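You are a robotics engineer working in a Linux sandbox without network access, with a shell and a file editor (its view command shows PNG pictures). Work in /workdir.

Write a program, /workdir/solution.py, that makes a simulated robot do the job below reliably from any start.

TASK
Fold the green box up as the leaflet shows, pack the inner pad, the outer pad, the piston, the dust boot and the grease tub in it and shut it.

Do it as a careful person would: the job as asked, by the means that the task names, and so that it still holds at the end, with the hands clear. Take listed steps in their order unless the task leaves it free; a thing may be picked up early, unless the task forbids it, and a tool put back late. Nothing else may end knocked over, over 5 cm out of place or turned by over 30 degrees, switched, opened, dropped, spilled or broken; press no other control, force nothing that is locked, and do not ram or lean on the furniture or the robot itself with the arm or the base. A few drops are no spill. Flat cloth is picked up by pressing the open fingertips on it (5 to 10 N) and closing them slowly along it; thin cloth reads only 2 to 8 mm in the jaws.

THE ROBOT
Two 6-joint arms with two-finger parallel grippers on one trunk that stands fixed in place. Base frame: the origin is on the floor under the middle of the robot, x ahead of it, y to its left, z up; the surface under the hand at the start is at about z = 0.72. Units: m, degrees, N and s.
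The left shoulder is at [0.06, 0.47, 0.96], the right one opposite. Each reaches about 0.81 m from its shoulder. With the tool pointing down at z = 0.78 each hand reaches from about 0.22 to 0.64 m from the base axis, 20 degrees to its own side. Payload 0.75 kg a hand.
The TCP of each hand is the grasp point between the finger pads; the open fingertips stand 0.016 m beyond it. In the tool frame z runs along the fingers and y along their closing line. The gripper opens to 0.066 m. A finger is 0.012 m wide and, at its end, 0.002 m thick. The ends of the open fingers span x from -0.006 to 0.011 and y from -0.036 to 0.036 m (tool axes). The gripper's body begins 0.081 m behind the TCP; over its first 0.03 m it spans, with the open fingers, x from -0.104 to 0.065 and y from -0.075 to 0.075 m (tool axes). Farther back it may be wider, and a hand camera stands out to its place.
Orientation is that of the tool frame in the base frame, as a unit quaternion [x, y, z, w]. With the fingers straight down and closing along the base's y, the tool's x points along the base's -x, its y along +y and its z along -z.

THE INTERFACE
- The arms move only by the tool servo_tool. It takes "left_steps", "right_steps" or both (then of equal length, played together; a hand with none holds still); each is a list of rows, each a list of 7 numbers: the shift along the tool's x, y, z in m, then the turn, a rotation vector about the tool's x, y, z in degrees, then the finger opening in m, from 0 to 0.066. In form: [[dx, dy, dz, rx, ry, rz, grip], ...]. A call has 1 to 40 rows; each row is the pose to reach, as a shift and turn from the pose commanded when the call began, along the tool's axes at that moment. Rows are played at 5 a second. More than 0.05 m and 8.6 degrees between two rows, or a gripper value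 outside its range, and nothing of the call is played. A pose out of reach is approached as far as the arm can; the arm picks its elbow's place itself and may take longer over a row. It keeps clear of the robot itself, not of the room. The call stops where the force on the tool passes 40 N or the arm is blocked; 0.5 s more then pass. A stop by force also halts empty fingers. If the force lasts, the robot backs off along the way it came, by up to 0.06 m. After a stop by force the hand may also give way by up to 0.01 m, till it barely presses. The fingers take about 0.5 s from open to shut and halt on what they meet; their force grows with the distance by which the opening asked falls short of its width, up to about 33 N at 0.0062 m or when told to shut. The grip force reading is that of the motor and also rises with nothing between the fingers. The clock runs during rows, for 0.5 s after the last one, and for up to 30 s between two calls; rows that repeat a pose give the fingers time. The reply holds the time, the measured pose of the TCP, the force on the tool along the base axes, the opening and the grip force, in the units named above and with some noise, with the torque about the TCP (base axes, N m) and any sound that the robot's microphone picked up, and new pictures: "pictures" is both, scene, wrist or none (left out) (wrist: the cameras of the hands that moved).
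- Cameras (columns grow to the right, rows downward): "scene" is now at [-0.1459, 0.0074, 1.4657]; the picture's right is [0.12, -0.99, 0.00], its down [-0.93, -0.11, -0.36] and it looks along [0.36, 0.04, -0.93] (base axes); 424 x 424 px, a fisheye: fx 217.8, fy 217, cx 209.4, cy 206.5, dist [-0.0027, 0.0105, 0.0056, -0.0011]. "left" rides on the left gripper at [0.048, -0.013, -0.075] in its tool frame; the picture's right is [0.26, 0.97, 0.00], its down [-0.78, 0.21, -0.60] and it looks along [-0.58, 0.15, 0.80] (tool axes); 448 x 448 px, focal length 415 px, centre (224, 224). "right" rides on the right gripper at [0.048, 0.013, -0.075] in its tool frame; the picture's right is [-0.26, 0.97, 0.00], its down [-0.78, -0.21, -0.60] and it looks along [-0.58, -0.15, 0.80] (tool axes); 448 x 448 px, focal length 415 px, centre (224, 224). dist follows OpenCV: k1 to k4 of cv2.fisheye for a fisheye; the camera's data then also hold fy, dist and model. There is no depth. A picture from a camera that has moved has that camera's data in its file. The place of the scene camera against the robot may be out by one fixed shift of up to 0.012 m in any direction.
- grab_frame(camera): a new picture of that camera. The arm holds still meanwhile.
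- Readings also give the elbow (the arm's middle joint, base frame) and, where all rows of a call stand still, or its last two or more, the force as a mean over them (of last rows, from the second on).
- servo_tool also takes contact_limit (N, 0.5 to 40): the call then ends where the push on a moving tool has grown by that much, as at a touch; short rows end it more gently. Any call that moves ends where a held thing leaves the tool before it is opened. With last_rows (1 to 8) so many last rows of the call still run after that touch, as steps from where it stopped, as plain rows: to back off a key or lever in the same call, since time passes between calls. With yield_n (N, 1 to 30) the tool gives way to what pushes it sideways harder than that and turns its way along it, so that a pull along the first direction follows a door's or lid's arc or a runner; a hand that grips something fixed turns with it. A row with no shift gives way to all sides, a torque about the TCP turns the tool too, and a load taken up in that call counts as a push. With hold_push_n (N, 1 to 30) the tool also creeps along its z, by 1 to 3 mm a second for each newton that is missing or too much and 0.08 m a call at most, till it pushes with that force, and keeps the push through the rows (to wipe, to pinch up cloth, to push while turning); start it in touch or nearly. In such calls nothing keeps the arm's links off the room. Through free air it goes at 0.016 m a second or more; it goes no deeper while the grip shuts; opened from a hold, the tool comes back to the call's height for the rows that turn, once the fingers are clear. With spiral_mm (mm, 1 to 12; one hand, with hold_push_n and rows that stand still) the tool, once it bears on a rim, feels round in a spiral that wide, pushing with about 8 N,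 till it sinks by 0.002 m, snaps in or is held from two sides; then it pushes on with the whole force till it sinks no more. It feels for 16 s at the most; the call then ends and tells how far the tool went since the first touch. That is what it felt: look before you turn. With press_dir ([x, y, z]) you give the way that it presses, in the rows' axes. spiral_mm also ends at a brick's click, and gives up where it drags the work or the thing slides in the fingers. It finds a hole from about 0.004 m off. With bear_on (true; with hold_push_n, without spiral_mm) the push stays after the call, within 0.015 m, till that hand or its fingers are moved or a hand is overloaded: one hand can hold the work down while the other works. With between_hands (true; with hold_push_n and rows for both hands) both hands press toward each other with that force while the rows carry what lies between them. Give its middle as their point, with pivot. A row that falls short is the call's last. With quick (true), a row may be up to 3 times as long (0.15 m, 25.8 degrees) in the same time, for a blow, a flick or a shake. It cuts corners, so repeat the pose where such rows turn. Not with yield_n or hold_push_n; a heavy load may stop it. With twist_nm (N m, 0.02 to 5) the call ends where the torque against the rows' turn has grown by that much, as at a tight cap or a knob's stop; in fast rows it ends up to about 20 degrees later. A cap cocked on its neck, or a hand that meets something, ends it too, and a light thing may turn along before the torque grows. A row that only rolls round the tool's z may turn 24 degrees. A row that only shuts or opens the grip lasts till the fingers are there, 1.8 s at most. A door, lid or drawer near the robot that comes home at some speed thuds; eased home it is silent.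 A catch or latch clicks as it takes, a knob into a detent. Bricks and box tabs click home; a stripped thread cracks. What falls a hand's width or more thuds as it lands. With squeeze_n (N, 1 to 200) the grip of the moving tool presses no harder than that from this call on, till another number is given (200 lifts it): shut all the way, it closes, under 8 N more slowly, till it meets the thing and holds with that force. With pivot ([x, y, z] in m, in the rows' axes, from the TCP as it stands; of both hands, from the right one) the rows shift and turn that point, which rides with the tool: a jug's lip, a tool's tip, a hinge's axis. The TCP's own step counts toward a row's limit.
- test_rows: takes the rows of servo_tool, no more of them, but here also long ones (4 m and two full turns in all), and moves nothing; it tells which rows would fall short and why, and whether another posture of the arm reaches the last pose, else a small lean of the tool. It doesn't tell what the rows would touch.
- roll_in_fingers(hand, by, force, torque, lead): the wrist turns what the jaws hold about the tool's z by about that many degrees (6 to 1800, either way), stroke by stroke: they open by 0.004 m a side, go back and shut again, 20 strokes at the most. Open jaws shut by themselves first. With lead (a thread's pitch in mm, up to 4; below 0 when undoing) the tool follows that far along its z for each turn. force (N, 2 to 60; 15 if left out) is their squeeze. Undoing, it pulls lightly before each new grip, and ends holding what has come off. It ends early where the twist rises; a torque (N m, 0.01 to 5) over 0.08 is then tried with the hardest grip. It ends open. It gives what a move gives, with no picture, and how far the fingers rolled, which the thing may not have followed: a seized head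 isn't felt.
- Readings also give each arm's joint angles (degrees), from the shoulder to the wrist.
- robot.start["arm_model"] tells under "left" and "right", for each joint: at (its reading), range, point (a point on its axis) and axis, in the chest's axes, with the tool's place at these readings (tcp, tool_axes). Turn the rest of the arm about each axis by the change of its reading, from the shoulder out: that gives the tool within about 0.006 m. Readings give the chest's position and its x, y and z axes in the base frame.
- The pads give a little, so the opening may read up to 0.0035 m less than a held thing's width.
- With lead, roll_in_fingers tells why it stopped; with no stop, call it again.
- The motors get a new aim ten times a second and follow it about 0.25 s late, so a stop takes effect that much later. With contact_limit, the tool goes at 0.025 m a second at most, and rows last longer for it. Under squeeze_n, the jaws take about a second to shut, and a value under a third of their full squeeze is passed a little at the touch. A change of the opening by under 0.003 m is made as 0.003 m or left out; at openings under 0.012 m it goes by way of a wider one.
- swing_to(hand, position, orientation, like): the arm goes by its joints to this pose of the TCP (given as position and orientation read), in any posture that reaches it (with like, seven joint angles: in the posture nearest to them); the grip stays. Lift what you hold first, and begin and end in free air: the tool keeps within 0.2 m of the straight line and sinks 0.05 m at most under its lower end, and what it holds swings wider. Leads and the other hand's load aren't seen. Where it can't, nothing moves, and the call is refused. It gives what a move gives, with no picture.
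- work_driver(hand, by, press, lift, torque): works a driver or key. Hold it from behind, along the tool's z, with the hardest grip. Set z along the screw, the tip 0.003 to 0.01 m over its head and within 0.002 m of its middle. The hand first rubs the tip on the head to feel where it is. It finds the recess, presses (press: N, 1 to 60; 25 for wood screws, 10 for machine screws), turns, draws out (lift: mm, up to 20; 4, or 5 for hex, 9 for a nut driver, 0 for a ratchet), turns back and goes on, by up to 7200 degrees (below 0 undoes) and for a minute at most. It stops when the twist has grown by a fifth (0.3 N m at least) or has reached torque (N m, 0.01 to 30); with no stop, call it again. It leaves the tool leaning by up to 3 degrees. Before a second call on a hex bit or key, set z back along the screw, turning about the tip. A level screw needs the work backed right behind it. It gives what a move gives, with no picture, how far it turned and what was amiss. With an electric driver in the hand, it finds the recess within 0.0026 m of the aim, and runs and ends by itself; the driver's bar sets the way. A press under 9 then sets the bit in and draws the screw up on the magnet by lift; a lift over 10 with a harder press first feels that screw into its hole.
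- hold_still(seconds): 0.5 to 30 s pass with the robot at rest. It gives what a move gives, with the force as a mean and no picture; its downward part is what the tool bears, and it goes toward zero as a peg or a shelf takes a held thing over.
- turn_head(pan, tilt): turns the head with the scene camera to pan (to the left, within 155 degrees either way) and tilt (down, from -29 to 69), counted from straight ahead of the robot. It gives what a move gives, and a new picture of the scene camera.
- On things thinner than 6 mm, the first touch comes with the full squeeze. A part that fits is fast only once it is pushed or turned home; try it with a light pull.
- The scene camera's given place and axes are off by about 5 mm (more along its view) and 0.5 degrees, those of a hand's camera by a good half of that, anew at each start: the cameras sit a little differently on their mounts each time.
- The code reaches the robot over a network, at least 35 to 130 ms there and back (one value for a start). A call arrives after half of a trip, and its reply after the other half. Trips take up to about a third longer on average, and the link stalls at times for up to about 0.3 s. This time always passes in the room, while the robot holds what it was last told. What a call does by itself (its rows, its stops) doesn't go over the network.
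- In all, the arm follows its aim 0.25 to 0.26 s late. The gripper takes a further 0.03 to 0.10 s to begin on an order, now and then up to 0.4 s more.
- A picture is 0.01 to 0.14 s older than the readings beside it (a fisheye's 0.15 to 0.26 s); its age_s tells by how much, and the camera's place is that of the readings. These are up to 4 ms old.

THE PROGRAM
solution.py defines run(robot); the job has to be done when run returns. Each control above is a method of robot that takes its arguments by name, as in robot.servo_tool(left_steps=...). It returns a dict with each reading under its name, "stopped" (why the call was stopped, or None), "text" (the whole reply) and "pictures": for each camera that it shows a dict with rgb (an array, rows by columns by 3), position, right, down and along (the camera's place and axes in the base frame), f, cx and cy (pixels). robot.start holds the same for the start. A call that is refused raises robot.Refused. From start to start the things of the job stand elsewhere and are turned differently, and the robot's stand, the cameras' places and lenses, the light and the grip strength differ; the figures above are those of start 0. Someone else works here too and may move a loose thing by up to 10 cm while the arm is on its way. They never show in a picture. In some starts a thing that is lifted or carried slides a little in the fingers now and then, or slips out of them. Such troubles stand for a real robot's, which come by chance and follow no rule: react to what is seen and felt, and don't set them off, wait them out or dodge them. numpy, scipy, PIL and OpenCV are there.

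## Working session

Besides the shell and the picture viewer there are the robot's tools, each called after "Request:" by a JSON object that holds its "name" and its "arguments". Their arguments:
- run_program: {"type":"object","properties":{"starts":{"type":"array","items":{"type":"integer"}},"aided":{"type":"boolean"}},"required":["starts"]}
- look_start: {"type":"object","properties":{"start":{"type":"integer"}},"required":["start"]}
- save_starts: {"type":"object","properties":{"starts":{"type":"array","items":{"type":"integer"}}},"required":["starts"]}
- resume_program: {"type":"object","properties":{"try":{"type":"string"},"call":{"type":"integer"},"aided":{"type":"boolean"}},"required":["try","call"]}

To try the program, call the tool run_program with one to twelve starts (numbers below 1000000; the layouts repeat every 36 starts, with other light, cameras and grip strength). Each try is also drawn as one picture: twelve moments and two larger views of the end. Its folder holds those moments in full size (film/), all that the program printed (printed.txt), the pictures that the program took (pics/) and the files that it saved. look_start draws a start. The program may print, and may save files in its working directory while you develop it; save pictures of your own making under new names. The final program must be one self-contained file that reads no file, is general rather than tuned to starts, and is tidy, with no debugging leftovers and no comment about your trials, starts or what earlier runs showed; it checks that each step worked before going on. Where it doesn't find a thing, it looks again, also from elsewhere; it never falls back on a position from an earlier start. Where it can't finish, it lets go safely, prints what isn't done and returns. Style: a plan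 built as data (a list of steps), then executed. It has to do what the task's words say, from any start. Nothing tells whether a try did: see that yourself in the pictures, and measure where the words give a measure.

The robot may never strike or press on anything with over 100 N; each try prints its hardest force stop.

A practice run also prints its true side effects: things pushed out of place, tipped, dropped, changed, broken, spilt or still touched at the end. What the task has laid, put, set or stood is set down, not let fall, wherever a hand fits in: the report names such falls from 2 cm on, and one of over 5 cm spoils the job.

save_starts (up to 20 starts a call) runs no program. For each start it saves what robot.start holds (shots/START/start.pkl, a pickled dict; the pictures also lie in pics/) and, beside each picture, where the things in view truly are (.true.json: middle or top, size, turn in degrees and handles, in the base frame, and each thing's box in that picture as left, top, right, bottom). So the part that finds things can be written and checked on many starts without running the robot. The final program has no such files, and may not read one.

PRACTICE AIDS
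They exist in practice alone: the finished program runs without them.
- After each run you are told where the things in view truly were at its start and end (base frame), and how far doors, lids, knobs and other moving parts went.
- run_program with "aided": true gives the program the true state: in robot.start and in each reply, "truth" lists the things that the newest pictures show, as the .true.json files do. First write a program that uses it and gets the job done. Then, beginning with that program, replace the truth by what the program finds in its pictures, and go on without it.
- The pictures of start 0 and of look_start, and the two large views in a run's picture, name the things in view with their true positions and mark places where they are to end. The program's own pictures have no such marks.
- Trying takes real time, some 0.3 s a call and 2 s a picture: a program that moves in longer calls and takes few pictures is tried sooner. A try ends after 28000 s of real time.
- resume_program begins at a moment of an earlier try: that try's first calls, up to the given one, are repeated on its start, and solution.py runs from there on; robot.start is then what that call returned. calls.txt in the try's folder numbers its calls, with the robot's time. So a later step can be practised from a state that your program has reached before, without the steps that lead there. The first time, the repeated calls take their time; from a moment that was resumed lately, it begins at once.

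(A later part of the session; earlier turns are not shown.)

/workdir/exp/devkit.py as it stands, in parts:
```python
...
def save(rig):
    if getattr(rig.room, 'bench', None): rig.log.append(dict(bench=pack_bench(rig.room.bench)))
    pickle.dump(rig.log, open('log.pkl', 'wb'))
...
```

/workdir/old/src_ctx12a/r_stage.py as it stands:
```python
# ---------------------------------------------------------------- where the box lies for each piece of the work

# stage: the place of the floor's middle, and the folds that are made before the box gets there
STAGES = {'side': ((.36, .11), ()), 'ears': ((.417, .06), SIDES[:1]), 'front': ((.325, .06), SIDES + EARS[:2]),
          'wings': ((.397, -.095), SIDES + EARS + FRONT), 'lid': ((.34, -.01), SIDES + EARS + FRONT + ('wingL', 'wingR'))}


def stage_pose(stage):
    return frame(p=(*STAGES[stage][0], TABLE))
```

```bash
cd /workdir && cat src/p_lid.py && cat exp/full.py && cat build.sh
```

```text
# ---------------------------------------------------------------- shutting the lid
# One hand takes the lid over with shut fingers. The other holds the tray down, and later steers the flap in.

LID_HINGE, FLAP_HINGE, FLAP_EDGE = .1247, .2678, .3072
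LID = ('back', 'lid', 'flap', 'wingL', 'wingR')


def lid_point(along, distance, swing, kept=0.):
    """A point of the lid's outer face. The back wall takes the swing until it stands, apart from what the lid's crease has kept."""
    back = min(swing - kept, 90)
    return apply(panel_frames({'back': back, 'lid': swing - back})['lid'], (along, LID_HINGE + distance, 0))


def swing_of(room):
    return room.angles.get('back', 0.) + room.angles.get('lid', 0.)


def shut_fingers(room, point, R, toward):
    """The tool's pose with the fingertips' foremost corner, in a direction, at a point of the box."""
    ends = np.vstack([finger_end(0) * (1, s, 1) for s in (1, -1)]) @ R.T
    foremost = ends[ends @ toward > (ends @ toward).max() - .001].mean(0)
    return room.box @ frame(R, point - foremost * (0, 1, 1) - R @ TIP)


def lid_finger(room, point, tilt, lean, side, toward, force, step=.012, wait=0):
    R = tool_pose(np.zeros(3), turn(EY, lean) @ turn(EX, -tilt) @ -EZ, side * EX)[:3, :3]
    return Way(shut_fingers(room, point, R, toward), 0., room.box[:3, :3] @ toward * force, step, wait=wait)


def hook_stroke(room, along, lean, side):
    """The fingertips press the flap upright from behind and carry the lid up by it, so that the lid then stays off the table."""
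    def at(swing, flap, force, shift=(0, 0, 0), step=.012):
        T = panel_frames({'back': .75 * swing, 'lid': min(.33 * swing, 18), 'flap': flap})['flap']
        return lid_finger(room, apply(T, (along, FLAP_HINGE + .016, 0)) + shift, 50, lean, side, T[:3, 2], force, step)

    start, free = max(0, swing_of(room)), room.angles['flap']
    stroke = [at(start, free, 0, (0, .04, .05), .025), at(start, free, 0, (0, .025, 0), .025), at(start, free, 2, step=.006), at(start, 85, 5, step=.004)]
    stroke += [at(swing, 92, np.interp(swing, (20, 60), (6, 3.5)), step=.008 if swing < 20 else .012) for swing in np.linspace(start + 3, 64, 11)]
    return stroke + [at(swing, free, 0, step=.02) for swing in (55, 42, 30)] + [at(20, free, 0, (0, .015, 0)), at(20, free, 0, (0, .045, 0), .025)]


def lid_way(room, how, swing, distance, force, step=.012, wait=0, shift=(0, 0, 0), kept=0.):
    along, lean, side = how
    point = lid_point(along, distance, swing, kept) + shift
    return lid_finger(room, point, np.interp(swing, (55, 110), (50, 28)), lean, side, turn(EX, max(swing, 60)) @ EZ, force, step, wait)


def swing_stroke(room, *how):
    """The fingers get behind the lid and take it over, drawing it outward a little, so that the back wall stands up first."""
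    start, kept = np.clip(swing_of(room) - 10, 3, 118), max(0., room.angles.get('lid', 0.))

    def at(swing, **more):
        distance = np.interp(swing, (9, 55, 112, 122, 130, 143), (.124, .118, .128, .09, .05, .052))
        force = np.interp(swing, (20, 60, 112, 130), (0, 1.5, 2, 4.5)) * (swing > start)
        return lid_way(room, how, swing, distance, force, kept=kept, **more)

    stroke = [at(start, step=.025, shift=(0, .06, .03)), at(start, step=.025, shift=(0, .045, 0)), at(start)]
    return stroke + [at(swing, wait=5 * (swing == 100)) for swing in (20, 30, 40, 50, 60, 70, 80, 90, 100, 112, 122, 130, 143) if swing > start + 3]


def home_stroke(room, *how):
    """Presses the lid down once its flap is in the tray."""
    home = lid_way(room, how, 180, .062, 15, .004, 4)
    return [lid_way(room, how, 165, .06, 0, .025, shift=(0, .01, .05)), lid_way(room, how, 172, .06, 10, .004), home, Way(raised(home.pose, .06), 0.)]


def steer_stroke(room, along, lean, side):
    """The fingers' upright side pushes the flap's edge in until it hangs over the tray. Then they lean out of the lid's way, and leave."""
    def at(y, z, slope, force=0., step=.025):
        R = tool_pose(np.zeros(3), turn(EY, lean) @ turn(EX, 17 - 3 * side + slope) @ -EZ, side * EX)[:3, :3]
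        return Way(shut_fingers(room, vec(along, y, z), R, EY), 0., room.box[:3, :3] @ EY * force, step)

    return ([at(-.115, .1, 7), at(-.108, .072, 7), at(-.086, .069, 7, 0, .008), at(-.073, .062, 7, 4, .005), at(-.06, .057, 7, 5.5, .005)],
            [at(-.0605, .057, 20, 5.5, .008)], [at(-.085, .06, 20, 0, .01), at(-.11, .11, 20)])


def ridge_stroke(room, along, lean, side):
    """Shut fingers press the front wall down, and lean out of the flap's way."""
    def at(shift, force=(0, 0, 0), step=.025):
        way = lid_finger(room, vec(along, -.0735, .052) + shift, -45, lean, side, -EZ, 0, step)
        way.force = room.box[:3, :3] @ force
        return way

    return [at((0, -.03, .06)), at((0, 0, .008)), at((0, 0, 0), step=.004), at((0, 0, 0), (0, 0, -17)), at((0, 0, 0), (0, 5, -18))]


LID_WAYS = [(abs(lean) / 15 + abs(along) * 10, (along, lean, side)) for along in (0, -.03) for lean in LEANS[:5] for side in (1, -1)]


def lid_options(stroke_of, room):
    return [(cost, stroke_of(room, *how)) for cost, how in LID_WAYS]


def lid_hold(room):
    jobs = [swing_stroke, hook_stroke] if swing_of(room) < 13 else [swing_stroke]
    return 'right', lid_options(ridge_stroke, room), FRONT_WALL, [(lid_options(stroke_of, room), LID) for stroke_of in jobs]


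def do_lid_stroke(room, stroke_of):
    """Plays the best stroke of a kind with the left hand, and tells which one that was."""
    options = lid_options(stroke_of, room)
    stroke = room.best('left', options, LID, 'lid')
    room.travel('left', stroke[0].pose, 0.)
    done = room.rig.follow('left', stroke[1:])
    sync(room.rig, room, stroke_of.__name__, 'left')  # DEV
    room.expect(back=room.angles['back'])
    if not done:
        raise Trouble('the lid does not follow the hand')
    return next(how for (_, how), (_, option) in zip(LID_WAYS, options) if option is stroke)


def tuck_flap_in(room, how):
    """The left hand has the lid half down. The right one leaves the front wall, and steers the flap in behind it."""
    rig, helper = room.rig, room.rig.arm['right']

    def lower(swing, force):
        way = lid_way(room, how, swing, .056, force, .004, 2)
        if not (rig.follow('left', [way]) and rig.press_home('left', way.force, 1.5, force + 6)):
            raise Trouble('the lid does not go down')
        sync(rig, room, 'lower', 'left')  # DEV

    rig.follow('right', [Way(helper.aim, 0.), Way(frame(p=room.box[:3, :3] @ (0, -.04, .015)) @ helper.aim, 0., step=.012)])
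    lower(156, 4)
    room.expect(back=89., lid=67.)
    with suppress(Trouble):
        inspect(room, 'right', ('back',), near=('front',))
    if room.angles['back'] < 80 or not 145 < swing_of(room) < 166:
        raise Trouble('the lid does not stand as it should')
    error = np.clip(swing_of(room) - 156, -4, 6)
    lower(157 - error, 4)
    room.angles.update(back=89., lid=68.)
    (above, near, *push), lean_out, leave = room.best('right', lid_options(steer_stroke, room), LID + FRONT_WALL, 'flap')
    room.travel('right', above.pose, 0.)
    rig.follow('right', [near])
    rig.settle('right')
    rig.follow('right', push)
    sync(rig, room, 'steer', 'right')  # DEV
    lower(163 - error, 8)
    rig.follow('right', lean_out)
    sync(rig, room, 'lean', 'right')  # DEV
    lower(169 - error, 11)
    rig.follow('right', leave)
    sync(rig, room, 'away', 'right')  # DEV
    rig.follow('left', home_stroke(room, *how)[1:])
    sync(rig, room, 'home', 'left')  # DEV


def shut_lid(room):
    """Takes the lid on from where it stands, until it is seen to be shut."""
    for _ in range(6):
        inspect(room, 'left', ('back',), near=('back', 'lid'))
        if room.angles['back'] > 80 and swing_of(room) > 175:
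            return
        if swing_of(room) > 162:
            do_lid_stroke(room, home_stroke)
        else:
            if not room.rig.arm['right'].bearing:
                hold(room, *lid_hold(room))
            if swing_of(room) < 13:
                do_lid_stroke(room, hook_stroke)
                room.expect(back=19., lid=4.)
                continue
            tuck_flap_in(room, do_lid_stroke(room, swing_stroke))
        room.expect(back=88., lid=92., flap=86.)
        room.park('right')
    raise Trouble('it does not stay shut')


def run(robot):
    import contextlib, traceback
    with open('out.txt', 'w', buffering=1) as out, contextlib.redirect_stdout(out):
        rig, room = lab(robot)
        try:
            if carry_out(room, getattr(room, 'step', 0)) < len(PLAN): print('GAVE UP')
            hands_clear(room); rig.look('scene'); rig.wait(.5); sync(rig, room, 'END')
        except Exception as e:
            traceback.print_exc(file=out)
        save(rig)
    print('step', room.step)
#!/bin/bash
# build.sh exp/X.py [RUN:START:CALL|last ...]
cd /workdir; cat src/[a-y]_*.py exp/devkit.py > solution.py; X=$1; shift
if [ -n "$1" ]; then python3 - "$@" >> solution.py <<'P'
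import sys,glob,zlib,base64,pickle
out=[]
for spec in sys.argv[1:]:
    run,start,call=spec.split(':')
    f=glob.glob(f'/workdir/runs/{int(run):03d}_start{start}')[0]; A=pickle.load(open(f+'/log.pkl','rb'))
    e=[e for e in A if 'reply' in e and (call=='last' or e['n']<=int(call))][-1]
    n=[int(l.split()[0]) for l in open(f+'/calls.txt') if l.split()[0].isdigit() and abs(float(l.split()[1])-e['reply']['time'])<.06 and 'grab' not in l][-1]
    b=pickle.dumps(dict(n=n,time=e['reply']['time'],arms=e['arms'],scene_error=e['scene_error'],clicks=e.get('clicks',0),state=pickle.loads(e['state']),bench=A[-1]['bench']))
    out.append(base64.b64encode(zlib.compress(b)).decode()); print('try',f.split('/')[-1],'call',n,file=sys.stderr)
print('RESUME =',repr(out))
P
else echo 'RESUME = None' >> solution.py; fi
cat $X >> solution.py; python3 -m py_compile solution.py
```

```bash
cd /workdir && ./build.sh exp/full.py 70:0:679 && sed -n 672,690p runs/070_start0/calls.txt
```

```text
672 1410.5 s servo_tool
673 1411.9 s servo_tool
674 1413.7 s servo_tool
675 1416.2 s servo_tool
676 1419.5 s servo_tool
677 1422.3 s servo_tool
678 1422.4 s grab_frame
679 1423.5 s hold_still
680 1426.8 s servo_tool
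681 1426.9 s grab_frame
682 1430.8 s servo_tool
683 1436.3 s servo_tool
684 1436.6 s grab_frame
685 1439.1 s servo_tool
686 1444.1 s servo_tool
687 1445.1 s servo_tool
688 1453.8 s servo_tool
689 1455.6 s servo_tool
690 1460.6 s servo_tooltry 070_start0 call 679
```

Request:
{"name": "resume_program", "arguments": {"try": "070_start0", "call": 679, "aided": true}}

```text
start 0: the program ran to its end; ended at 1542 s after 47 calls; force stops 1, the hardest at 40 N; side effects: none; picture: runs/071_start0/film.png
truly, at the start (base frame, m): green box middle [0.376, 0.179, 0.721], turned -1.0 degrees; inner pad middle [0.486, -0.064, 0.728], turned 117.0 degrees; green box inside top [0.376, 0.181, 0.723], turned -1.0 degrees; outer pad middle [0.583, -0.132, 0.728], turned 77.0 degrees; piston middle [0.508, -0.175, 0.733], turned 29.0 degrees; dust boot middle [0.361, -0.133, 0.728], turned -50.0 degrees; grease tub middle [0.39, -0.053, 0.732], turned -138.0 degrees; green box left side middle [0.251, 0.18, 0.721], turned to 0.0 degrees (shut 90.0, open 0.0); green box front wall middle [0.375, 0.078, 0.721], turned to -0.0 degrees (shut 90.0, open 0.0); green box left front ear middle [0.25, 0.078, 0.721], turned to -0.0 degrees (shut 90.0, open 0.0); green box wall top middle [0.375, 0.051, 0.721], turned to -0.0 degrees (shut 90.0, open 0.0); green box inner wall middle [0.374, 0.024, 0.721], turned to -0.0 degrees (shut 90.0, open 0.0); green box back wall middle [0.378, 0.28, 0.721], turned to -0.0 degrees (shut 90.0, open 0.0); green box left back ear middle [0.252, 0.281, 0.721], turned to 0.0 degrees (shut 90.0, open 0.0); coolant outlet middle [0.283, -0.273, 0.749], turned -90.0 degrees; green box right side middle [0.502, 0.177, 0.721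], turned to 0.0 degrees (shut 90.0, open 0.0)
truly, at the end (base frame, m): new thermostat middle [0.368, -0.443, 0.745], turned -90.0 degrees; scrap tray middle [0.378, -0.593, 0.735], turned -90.0 degrees; rusty thermostat middle [0.498, -0.443, 0.745], turned -90.0 degrees; coolant outlet middle [0.283, -0.273, 0.749], turned -90.0 degrees
truly, parts that move: green box left side turns from 90 (shut) to 0 (open) degrees: 0 at the start, 0 to 156.3 on the way, 90 at the end; green box front wall turns from 90 (shut) to 0 (open) degrees: -0 at the start, -0.1 to 90.6 on the way, 89.5 at the end; green box left front ear turns from 90 (shut) to 0 (open) degrees: -0 at the start, -64 to 167.9 on the way, 89.6 at the end; green box wall top turns from 90 (shut) to 0 (open) degrees: -0 at the start, -0.2 to 98.1 on the way, 80.2 at the end; green box inner wall turns from 90 (shut) to 0 (open) degrees: -0 at the start, -0 to 110 on the way, 98.9 at the end; green box back wall turns from 90 (shut) to 0 (open) degrees: -0 at the start, -0.1 to 90.5 on the way, 87.3 at the end; green box left back ear turns from 90 (shut) to 0 (open) degrees: 0 at the start, -64 to 172 on the way, 89.4 at the end; green box right side turns from 90 (shut) to 0 (open) degrees: 0 at the start, 0 to 150.4 on the way, 90 at the end
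step 26
```

```bash
cd /workdir && cat runs/071_start0/out.txt; ls runs/071_start0 runs/071_start0/pics | head -40; cat runs/071_start0/printed.txt | head
```

```text
== 25 shut the lid | call 679 t 1424
681  fit 217 0.81 moved -0 0 -0.5 err -7 2 -0.1 back -1(-99) | fearR 83(90) fearL 85(90)
pair cost 2.32 right [-0.    0.71 -0.71]
head 0.65 204 206 0.97 14
lid left [-0.09 -0.77 -0.64] cost 0.63 slack 16 gap 17 q [   0.   27.  131.   65.   54. -150.]
689 hook_stroke tip 0 309 78.1 miss 0.3 -0.4 0.1 F 11 -2 -12 w 0.0 g 26 | flap 61.0 front 90.6 inner 99.2 sideL 90.0 sideR 90.1 top 79.8 wingL 89.4 wingR 93.7 | 348 -10 721 y0 t0
691  fit 187 0.85 moved 1 -2 0.6 err -6 -1 0.3 back 18(-99) | 
lid left [ 0.01 -0.77 -0.64] cost 0.11 slack 22 gap 16 q [  2.  28. 135.  76.  50.  22.]
696 swing_stroke tip -2 39 79.6 miss -2.2 -0.6 -0.4 F -9 13 6 w 0.0 g 24 | back 90.5 bearL 90.0 bearR 90.0 flap 60.2 lid 53.5 | 348 -9 721 y0 t0
699 lower      tip 0 26 71.6 miss 0.2 0.3 -2.4 F -3 8 4 w 0.0 g 23 | front 89.5 lid 63.9 | 350 -16 721 y0 t0
701  fit 186 0.76 moved 4 -3 -0.5 err -5 3 0.2 back 92(90) | 
703 lower      tip -2 25 70.8 miss -1.9 -0.2 -1.7 F -11 13 4 w 0.0 g 24 | lid 67.0 | 351 -17 721 y0 t0
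flap right [-0.    0.36 -0.93] cost 0.05 slack 17 gap 33 q [ 43.  21. 111.  23.  35. 114.]
709 steer      tip 1 -64 55.4 miss 1.1 -0.0 0.1 F -9 -14 2 w 0.0 g 23 | fearL 89.6 flap 109.5 lid 66.2 | 351 -17 721 y0 t0
711 lower      tip 0 22 66.4 miss 0.1 3.4 -2.8 F -11 17 8 w 0.0 g 23 | back 89.2 bearL 89.5 bearR 89.5 flap 118.2 lid 73.8 | 351 -18 721 y0 t0
712 lean       tip -2 -64 56.1 miss -1.5 0.0 1.7 F 10 7 -8 w 0.0 g 23 | flap 116.3 lid 74.3 | 351 -18 721 y0 t0
714 lower      tip 0 21 60.0 miss 0.3 3.7 -3.5 F -11 18 12 w 0.0 g 23 | back 88.5 flap 120.1 lid 82.3 | 351 -18 721 y0 t0
715 away       tip -1 -116 107.1 miss -0.8 -2.6 -0.3 F 8 8 -8 w 0.0 g 23 | flap 92.3 lid 85.8 | 351 -18 721 y0 t0
716 home       tip -1 9 113.0 miss -1.2 -0.7 -0.5 F -2 2 -8 w 0.0 g 24 | back 87.3 flap 87.5 lid 92.0 | 352 -19 721 y0 t0
719  fit 75 0.44 moved -5 -4 -0.5 err -11 1 -0.1 back 90(87) | fearL 85(90) wingL 85(89)
head 0.33 12 0 0.92 4
722  fit 208 0.83 moved -1 -2 -0.3 err -7 3 0.2 back 89(87) | fearL 85(90) lid 100(92)
726 END        |  | 352 -19 721 y0 t0
runs/071_start0:
calls.txt
film
film.png
log.pkl
out.txt
pics
printed.txt
solution.py

runs/071_start0/pics:
740_left.json
740_left.png
743_scene.json
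743_scene.png
750_left.json
750_left.png
760_right.json
760_right.png
779_left.json
779_left.png
780_scene.json
780_scene.png
782_left.json
782_left.png
785_scene.json
785_scene.png
step 26
```

View /workdir/runs/071_start0/film.png

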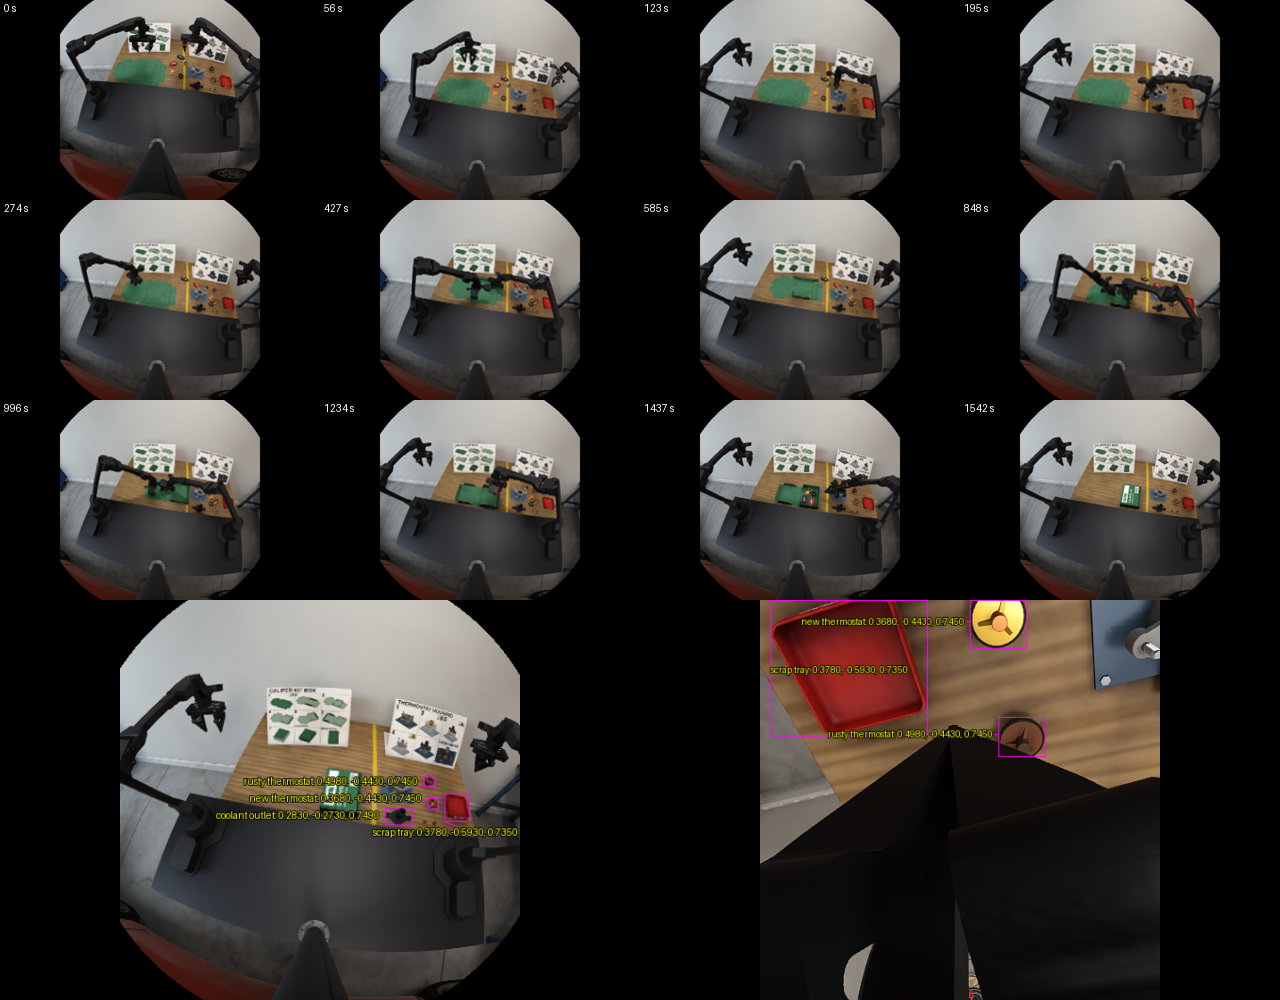

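```bash
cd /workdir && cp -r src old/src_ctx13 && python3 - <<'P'
from PIL import Image
import glob
fs=['760_right','779_left','782_left','785_scene']
ims=[Image.open(f'runs/071_start0/pics/{f}.png').convert('RGB').resize((448,448)) for f in fs]
W=Image.new('RGB',(896,896))
for i,im in enumerate(ims): W.paste(im,(448*(i%2),448*(i//2)))
W.save('v/a.png')
P
```

```text
(no output)
```

View /workdir/v/a.png

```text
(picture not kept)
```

```bash
cd /workdir && cat src/q_parts.py src/r_stage.py src/s_plan.py
```

```text
# ---------------------------------------------------------------- moving the parts
# A grasp is the tool's pose in the part's axes. The part is set down level, so it leans there as it did when it was picked up.

def grasps(part):
    """The ways to take a part across its width, each with a cost."""
    for yaw in range(0, 360, 15):
        askew = 0 if part.round else abs(wrap(2 * yaw) / 2)
        for lean in (0, 10, -10, 20, -20, 28, -28, 35, -35, 41, -41) if askew < 20 else ():
            for tilt in (0, 6, -6):
                R = turn(EZ, yaw) @ turn(EX, tilt) @ turn(EY, lean)
                height = max(.003, part.height - .017) + .005 * abs(R[2, 0]) + .02 * abs(R[2, 1])
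                middle = vec(0, 0, .65 * part.height) - R[:, 2] * (.65 * part.height - height) / R[2, 2]
                grasp = tool_pose(middle, -R[:, 2], R[:, 1])
                slant = np.degrees(np.arccos(-(grasp @ CAMERA['right'])[2, 2]))
                yield abs(lean) / 15 + abs(tilt) / 4 + askew / 5 + max(0, slant - 42) / 12, grasp


def pick_stroke(part, pose, grasp):
    """From where the camera sees the part between the open fingers, down round it, and up with it."""
    down, opening = pose @ grasp, min(WIDE, 2 * part.half[1] + .018)
    return [Way(down @ frame(p=(.025, 0, -.055)), WIDE), Way(raised(down, .03), opening), Way(down, opening, step=.008), Way(raised(down, .045), 0., step=.015, width=2 * part.half[1])]


def put_stroke(part, pose, grasp, over):
    down, width = pose @ grasp, 2 * part.half[1]
    return [Way(raised(down, height), 0., step=step, width=width + more) for height, step, more in ((over, .025, 0), (.015, .015, 0), (0, .004, .005))]


def choose_move(room, name, places, over):
    """The hand, the grasp and the place with which a part is best moved. places gives the poses that it may have, each with a cost."""
    part, start, best = PARTS[name], room.parts[name], (np.inf, None)
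    options, others = sorted(grasps(part), key=lambda option: option[0]), {other: pose for other, pose in room.parts.items() if other != name}
    for hand in HANDS:
        room.park(hand)
    for hand in sorted(HANDS, key=lambda hand: np.linalg.norm(SHOULDER[hand] - start[:3, 3])):
        picks = [(cost + room.choose(hand, [(0, pick_stroke(part, start, grasp))], (name,), room=.008)[0], grasp) for cost, grasp in options if cost < best[0]]
        arm, tried = room.rig.arm[hand], Counter()
        for cost, grasp in sorted(picks, key=lambda pick: pick[0]):
            slant = int(np.degrees(np.arccos(-grasp[2, 2])) / 9)
            tried[slant] += 1
            if cost < best[0] and tried[slant] <= 6:
                room.load[hand] = part.balls(inv(grasp))
                more, stroke = room.choose(hand, [(extra, put_stroke(part, pose, grasp, over)) for extra, pose in places(hand, grasp) if cost + extra < best[0]], (name,), room=.01)
                room.parts = others
                if cost + more < best[0] and room.route(hand, arm.joints(raised(start @ grasp, .045)), arm.joints(stroke[0].pose), 2 * part.half[1]):
                    best = (cost + more, hand, grasp, stroke[-1].pose @ inv(grasp))
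                room.load[hand], room.parts = NO_LOAD, others | {name: start}
    if best[1] is None:
        raise Trouble(f'no hand can move the {name}')
    print(name, best[1], 'cost %.2f' % best[0], 'z', (start @ best[2])[:3, 2].round(2), start[:2, 3].round(3), '->', best[3][:2, 3].round(3), round(yaw_of(best[3])))  # DEV
    return best[1:]


def find_again(room, name):
    """Looks for a part that is not where it was, first round that place and then over the whole bench."""
    place = room.parts[name][:2, 3]
    hand = min(HANDS, key=lambda hand: np.linalg.norm(SHOULDER[hand][:2] - place))
    nearby = [(hand, (*(place + share * (SHOULDER[hand][:2] - place)), height), place) for share, height in ((.2, 1.), (.05, 1.06))]
    for hand, eye, target in [*nearby, *OVERVIEW, *FURTHER_VIEWS]:
        view = look_at(room, hand, vec(*eye), vec(*target, TABLE))
        pose, score = PARTS[name].find(view, target, .2) if view else (None, 0)
        if score > SURE:
            room.parts[name] = pose
            return
    raise Trouble(f'the {name} is not in sight')


def holds(room, hand, part):
    return room.rig.arm[hand].width > (.4 if part.tone == 'dark' and part.round else .8) * 2 * part.half[1]


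def pick(room, hand, name, grasp):
    """Looks at a part from close by, and takes it up."""
    rig, part, known = room.rig, PARTS[name], room.parts[name]
    room.travel(hand, pick_stroke(part, known, grasp)[0].pose, WIDE)
    pose, score = part.find(rig.look(hand), known[:2, 3], .025, known[2, 3])
    print('look', name, round(score, 2), pose is not None and ((pose - known)[:2, 3] * 1000).round(1))  # DEV
    if score < .5 or not part.round and abs(wrap(2 * (yaw_of(pose) - yaw_of(known)))) > 20:
        raise Trouble(f'the {name} is not where it was')
    if part.round or abs(wrap(yaw_of(pose) - yaw_of(known))) > 90:
        pose = pose @ frame(turn(EZ, yaw_of(known) - yaw_of(pose) if part.round else 180))
    room.parts[name] = pose
    _, near, down, up = pick_stroke(part, pose, grasp)
    rig.follow(hand, [near])
    rig.settle(hand)
    if not rig.follow(hand, [down]):
        raise Trouble(f'the fingers do not get round the {name}')
    rig.settle(hand, .0015, 2)
    rig.follow(hand, [Way(down.pose, 0., wait=6)], squeeze_n=part.squeeze)
    sync(rig, room, 'grip', hand)  # DEV
    if not holds(room, hand, part) or rig.arm[hand].width > 2 * part.half[1] + .004:
        rig.follow(hand, [Way(down.pose, down.grip, wait=3), near], squeeze_n=200)
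        raise Trouble(f'the {name} is not between the fingers')
    rig.carrying, room.load[hand] = True, part.balls(inv(grasp))
    del room.parts[name]
    rig.follow(hand, [up])
    sync(rig, room, 'up', hand)  # DEV


def put(room, hand, name, grasp, goal, over):
    """Carries the part that a hand holds to a pose, sets it down and lets go of it."""
    rig, part, arm = room.rig, PARTS[name], room.rig.arm[hand]
    above, near, down = put_stroke(part, goal, grasp, over)

    def still_held():
        if not holds(room, hand, part):
            raise Trouble(f'the {name} has slipped from the fingers')

    still_held()
    room.travel(hand, above.pose)
    rig.settle(hand, .002, 2)
    still_held()
    rig.follow(hand, [near])
    rig.settle(hand, .0015, 2)
    still_held()
    rig.follow(hand, [Way(down.pose, 0., -3 * EZ, down.step, wait=2)])
    sync(rig, room, 'down', hand)  # DEV
    rig.carrying, room.load[hand], room.parts[name] = False, NO_LOAD, goal
    opening = max(arm.width + .006, 2 * part.half[1] + .005)
    rig.follow(hand, [Way(arm.aim, opening, wait=3), Way(raised(arm.aim, .02), opening, step=.008), Way(above.pose, opening)], squeeze_n=200)


def move_part(room, name, places, over):
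    """Moves a part to the best of some places, and sees where it then lies. A part that is not taken, or is lost, is looked for anew."""
    rig, part = room.rig, PARTS[name]
    origin, (hand, grasp, goal) = room.parts[name], choose_move(room, name, places, over)
    try:
        pick(room, hand, name, grasp)
        put(room, hand, name, grasp, goal, over)
    except Trouble:
        if rig.carrying and holds(room, hand, part):
            with suppress(Trouble):
                put(room, hand, name, grasp, origin, over)
        if rig.carrying:
            below = frame(origin[:3, :3], (*(rig.arm[hand].pose @ inv(grasp))[:2, 3], TABLE))
            rig.carrying, room.load[hand], room.parts[name] = False, NO_LOAD, below
        back_off(room, hand)
        find_again(room, name)
        raise
    place = goal[:3, 3]
    view = look_at(room, hand, place + .1 * (SHOULDER[hand] - place) * (1, 1, 0) + EZ * .22, place)
    pose, score = part.find(view, place[:2], .025, place[2]) if view else (None, 0)
    print('put', name, round(score, 2), pose is not None and (((pose - goal)[:2, 3] * 1000).round(1), round(wrap(yaw_of(pose) - yaw_of(goal)))))  # DEV
    if score > .5:
        room.parts[name] = pose
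    else:
        with suppress(Trouble):
            find_again(room, name)


def set_aside(room, name):
    """Moves a part out of the way of the folding, if it lies in that."""
    part, bench, clear = PARTS[name], room.bench, room.work_area
    rim = np.array(part.layers[0][0]) / 1000

    def least(field, spots, yaw):
        points = spots[..., None, :2] + rim @ turn(EZ, yaw)[:2, :2].T
        return sample(field.astype(np.float32), (points - bench.CORNER[:2])[..., ::-1] / bench.CELL).min(-1)

    def in_the_way():
        return least(clear, room.parts[name][:3, 3], yaw_of(room.parts[name])) < .022

    others = distances(bench.places.reshape(-1, 3), [PARTS[other].solid(pose) for other, pose in room.parts.items() if other != name])
    bare = ndimage.distance_transform_edt(bench.bare & (bench.places[..., 0] > .2)) * bench.CELL
    free = np.min([clear - .014, others.reshape(clear.shape) - .004, bare], 0)
    spots = bench.places[::2, ::2][free[::2, ::2] > .03]
    yaws = range(0, 360, 30 if part.round else 15)
    spare = np.array([least(free, spots, yaw) for yaw in yaws])

    def places(hand, grasp):
        reach = np.linalg.norm((spots - SHOULDER[hand])[:, :2], axis=1)
        costs = 2 * np.linalg.norm(spots - room.parts[name][:3, 3], axis=1) + 15 * np.maximum(0, reach - .53) + 50 * np.maximum(0, .028 - spare)
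        costs[spare < .016] = np.inf
        return [(costs[j, k], frame(turn(EZ, yaws[j]), spots[k])) for j in range(len(yaws)) for k in np.argsort(costs[j])[:150:5]]

    if in_the_way():
        move_part(room, name, places, .045)
        if in_the_way():
            raise Trouble(f'the {name} is still in the way')


def in_tray(room, name):
    x, y, z = apply(inv(room.box), PARTS[name].balls(room.parts[name])[:, :3]).T
    return np.abs(x).max() < .087 and -.054 < y.min() and y.max() < .064


def pack(room, name, slot):
    """Sets a part down in the tray, at about a place of its floor."""
    def places(hand, grasp):
        return [(np.hypot(dx, dy) * 150, room.box @ frame(turn(EZ, yaw), (slot[0] + dx, slot[1] + dy, CARD)))
                for dx in (0, -.004, .004, -.008, .008) for dy in (0, -.004, .004, -.008, .008) for yaw in range(0, 360, 15 if PARTS[name].round else 180)]

    if not in_tray(room, name):
        confirm(room)
        move_part(room, name, places, .065)
        if not in_tray(room, name):
            raise Trouble(f'the {name} does not lie clear of the walls')


# ---------------------------------------------------------------- where the box lies for each piece of the work

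# The places of the floor's middle at which both arms work best, if nothing is in the way.
STAGES = {'side': (.36, .11), 'ears': (.417, .06), 'front': (.32, .06), 'wings': (.397, -.095), 'lid': (.34, -.01)}
SHIFTS = sorted((vec(x, y, 0) * .014 for x in range(-2, 6) for y in range(-2, 7)), key=np.linalg.norm)


def low_rim(angles):
    """Points along the outline of the box as it is folded so far."""
    frames = panel_frames(angles)
    rims = [(name, a + (b - a) * s) for name, (*_, outline) in PANELS.items() for a, b in zip(outline, np.roll(outline, 1, 0)) for s in np.linspace(0, 1, 8)]
    return np.array([apply(frames[name], (*point, CARD)) for name, point in rims])


def place_cost(room, start, pose, rim):
    """What it costs to slide the box close by other things, or to have it near the bench's edge."""
    gaps = [room.bench.clearance(apply(blend(start, pose, s), rim)).min() for s in np.linspace(0, 1, 7)]
    return 400 * max(0, min(.014, gaps[0]) - min(gaps)) + 150 * max(0, .06 - room.bench.support(pose[:3, 3]))


def rehearse(room, steps, angles, limit):
    """The cost of the hardest of some steps, with the box where room has it; nothing moves."""
    worst = 0.
    for step in steps:
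        if step.holding and worst < limit:
            room.angles = dict(angles)
            worst = max(worst, room.pair(*step.holding(room, *step.arguments))[0])
        angles = angles | step.makes
    return worst


def choose_stages(room, easy=4.5):
    """Finds the place for each stage, and how far each spot of the bench is from where the box, or a finger beside it, will be."""
    trial, angles, start, solids = Room(room.rig), {}, room.box, []
    room.rig.room = room  # DEV
    trial.bench = room.bench
    for stage, middle in STAGES.items():
        steps, rim, best = [step for step in PLAN if step.stage == stage], low_rim(angles), (np.inf, None)
        poses = [frame(p=shift + (*middle, TABLE)) for shift in SHIFTS]
        costs = [20 * np.linalg.norm(shift) + place_cost(room, start, pose, rim) for shift, pose in zip(SHIFTS, poses)]
        for k in np.argsort(costs):
            if costs[k] + easy < best[0]:
                trial.box = poses[k]
                best = min(best, (costs[k] + max(easy, rehearse(trial, steps, angles, best[0] - costs[k])), poses[k]), key=lambda pair: pair[0])
        if best[1] is None:
            raise Trouble(f'no room for the work on the {stage}')
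        print('stage', stage, best[1][:2, 3].round(3), 'cost %.1f' % best[0])  # DEV
        frames = panel_frames(angles)
        for s in np.linspace(0, 1, 7):
            solids += [block(blend(start, best[1], s) @ frames[name], (*outline.min(0), 0), (*outline.max(0), CARD)) for name, (*_, outline) in PANELS.items()]
        room.stages[stage] = start = best[1]
        for step in steps:
            angles = angles | step.makes
    solids.append(block(room.stages['front'], (-.06, -.22, 0), (.06, 0, CARD)))
    room.work_area = distances(room.bench.places.reshape(-1, 3), solids).reshape(room.bench.top.shape)


# ---------------------------------------------------------------- the plan

class Step:
    """What is to be done, at which stage, and by which action; how near the box must be to that stage and how it is held there;
    the folds that the step makes, and those that it needs."""

    def __init__(self, what, stage, action, *arguments, within=.012, holding=None, makes=None, needs=None):
        self.what, self.stage, self.action, self.arguments = what, stage, action, arguments
        self.within, self.holding, self.makes, self.needs = within, holding, makes or {}, needs or {}


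def crease_step(what, stage, name, spots, alongs, goal, linger, least):
    return Step(f'fold the {what} up', stage, crease, name, spots, alongs, goal, linger, least, holding=crease_hold, makes={name: least + 4.})


def ear_step(what, stage, name):
    return Step(f'fold the {what} in', stage, fold_ear, name, holding=ear_hold, makes={name: 90., PANELS[name][0]: 85.})


def upright_step(what, stage, name):
    return Step(f'stand the {what} upright', stage, set_upright, name, holding=upright_hold, makes={name: 90.})


SLOT_OF = {'inner pad': (-.043, -.022), 'outer pad': (-.04, .036), 'piston': (.069, .008), 'dust boot': (.033, -.026), 'grease tub': (.03, .038)}
PLAN = [
    Step('find the blank', None, get_bearings),
    Step('find the parts', None, survey),
    Step('find room for the work', None, choose_stages),
    *(Step(f'clear the {name} out of the way', None, set_aside, name) for name in PARTS),
    crease_step('right side', 'side', 'sideR', [(-.04, -.055), (-.02, -.055)], (-.05, -.03), 158, 9, 86),
    crease_step('left side', 'ears', 'sideL', [(.02, -.05), (.04, -.055)], (.05, .03), 158, 9, 86),
    ear_step('left back ear', 'ears', 'bearL'),
    ear_step('left front ear', 'ears', 'fearL'),
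    upright_step('left side', 'ears', 'sideL'),
    ear_step('right back ear', 'front', 'bearR'),
    ear_step('right front ear', 'front', 'fearR'),
    upright_step('right side', 'front', 'sideR'),
    Step('fold the front wall up and roll the inner wall over', 'front', fold_front, holding=front_hold,
         makes={'front': 89.5, 'top': 80., 'inner': 100.}, needs={'fearL': 55, 'sideL': 85.5, 'fearR': 55, 'sideR': 85.5}),
    crease_step('left lid wing', 'wings', 'wingL', [(.04, .18), (0, .18)], (.03, .015), 154, 9, 84),
    crease_step('right lid wing', 'wings', 'wingR', [(-.04, .185), (0, .185)], (-.03, -.015), 154, 9, 84),
    crease_step('lid flap', 'wings', 'flap', [(-.06, .185), (-.03, .185)], (.06, .03), 125, 0, 50),
    *(Step(f'pack the {name}', 'lid', pack, name, SLOT_OF[name], within=.035) for name in PARTS),
    Step('shut the lid', 'lid', shut_lid, within=.035, holding=lid_hold),
]
ATTEMPTS = 6


def hands_clear(room):
    """Takes both hands out of their work, the one that only holds it last."""
    for hand in sorted(HANDS, key=lambda hand: (room.rig.arm[hand].bearing, -room.rig.arm[hand].pose[2, 3])):
        back_off(room, hand)
        room.park(hand)


def take_stock(room, number):
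    """After a trouble in a step: clears the hands, measures the box anew, and gives the number of the step to go on with."""
    step = PLAN[number]
    hands_clear(room)
    if step.stage is None:
        return number
    still_in_place(room)
    room.unsure |= set(step.needs)
    inspect(room, 'left')
    undone = [name for name, least in step.needs.items() if name not in room.unsure and room.angles[name] < least]
    room.unsure -= set(step.needs)
    return min((max(k for k in range(number) if name in PLAN[k].makes) for name in undone), default=number)


def carry_out(room, number=0):
    """Goes through the plan. Gives the number of the step that could not be done, or the plan's length."""
    failures, troubled = [0] * len(PLAN), False
    while number < len(PLAN) and failures[number] < ATTEMPTS:
        try:
            if troubled:
                number = take_stock(room, number)
            step = PLAN[number]
            room.step = number; print(f'== {number} {step.what} | call {room.rig.robot.n} t {room.rig.reply["time"]:.0f}')  # DEV
            if step.stage:
                slide(room, step.stage, step.within / (2 if failures[number] > 1 else 1))
            step.action(room, *step.arguments)
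            number, troubled = number + 1, False
            room.step = number; room.rig.wait(.5)  # DEV
        except (Trouble, room.rig.robot.Refused) as trouble:
            print(f'{PLAN[number].what}: {trouble}')
            failures[number] += 1
            troubled = True
    return number
```

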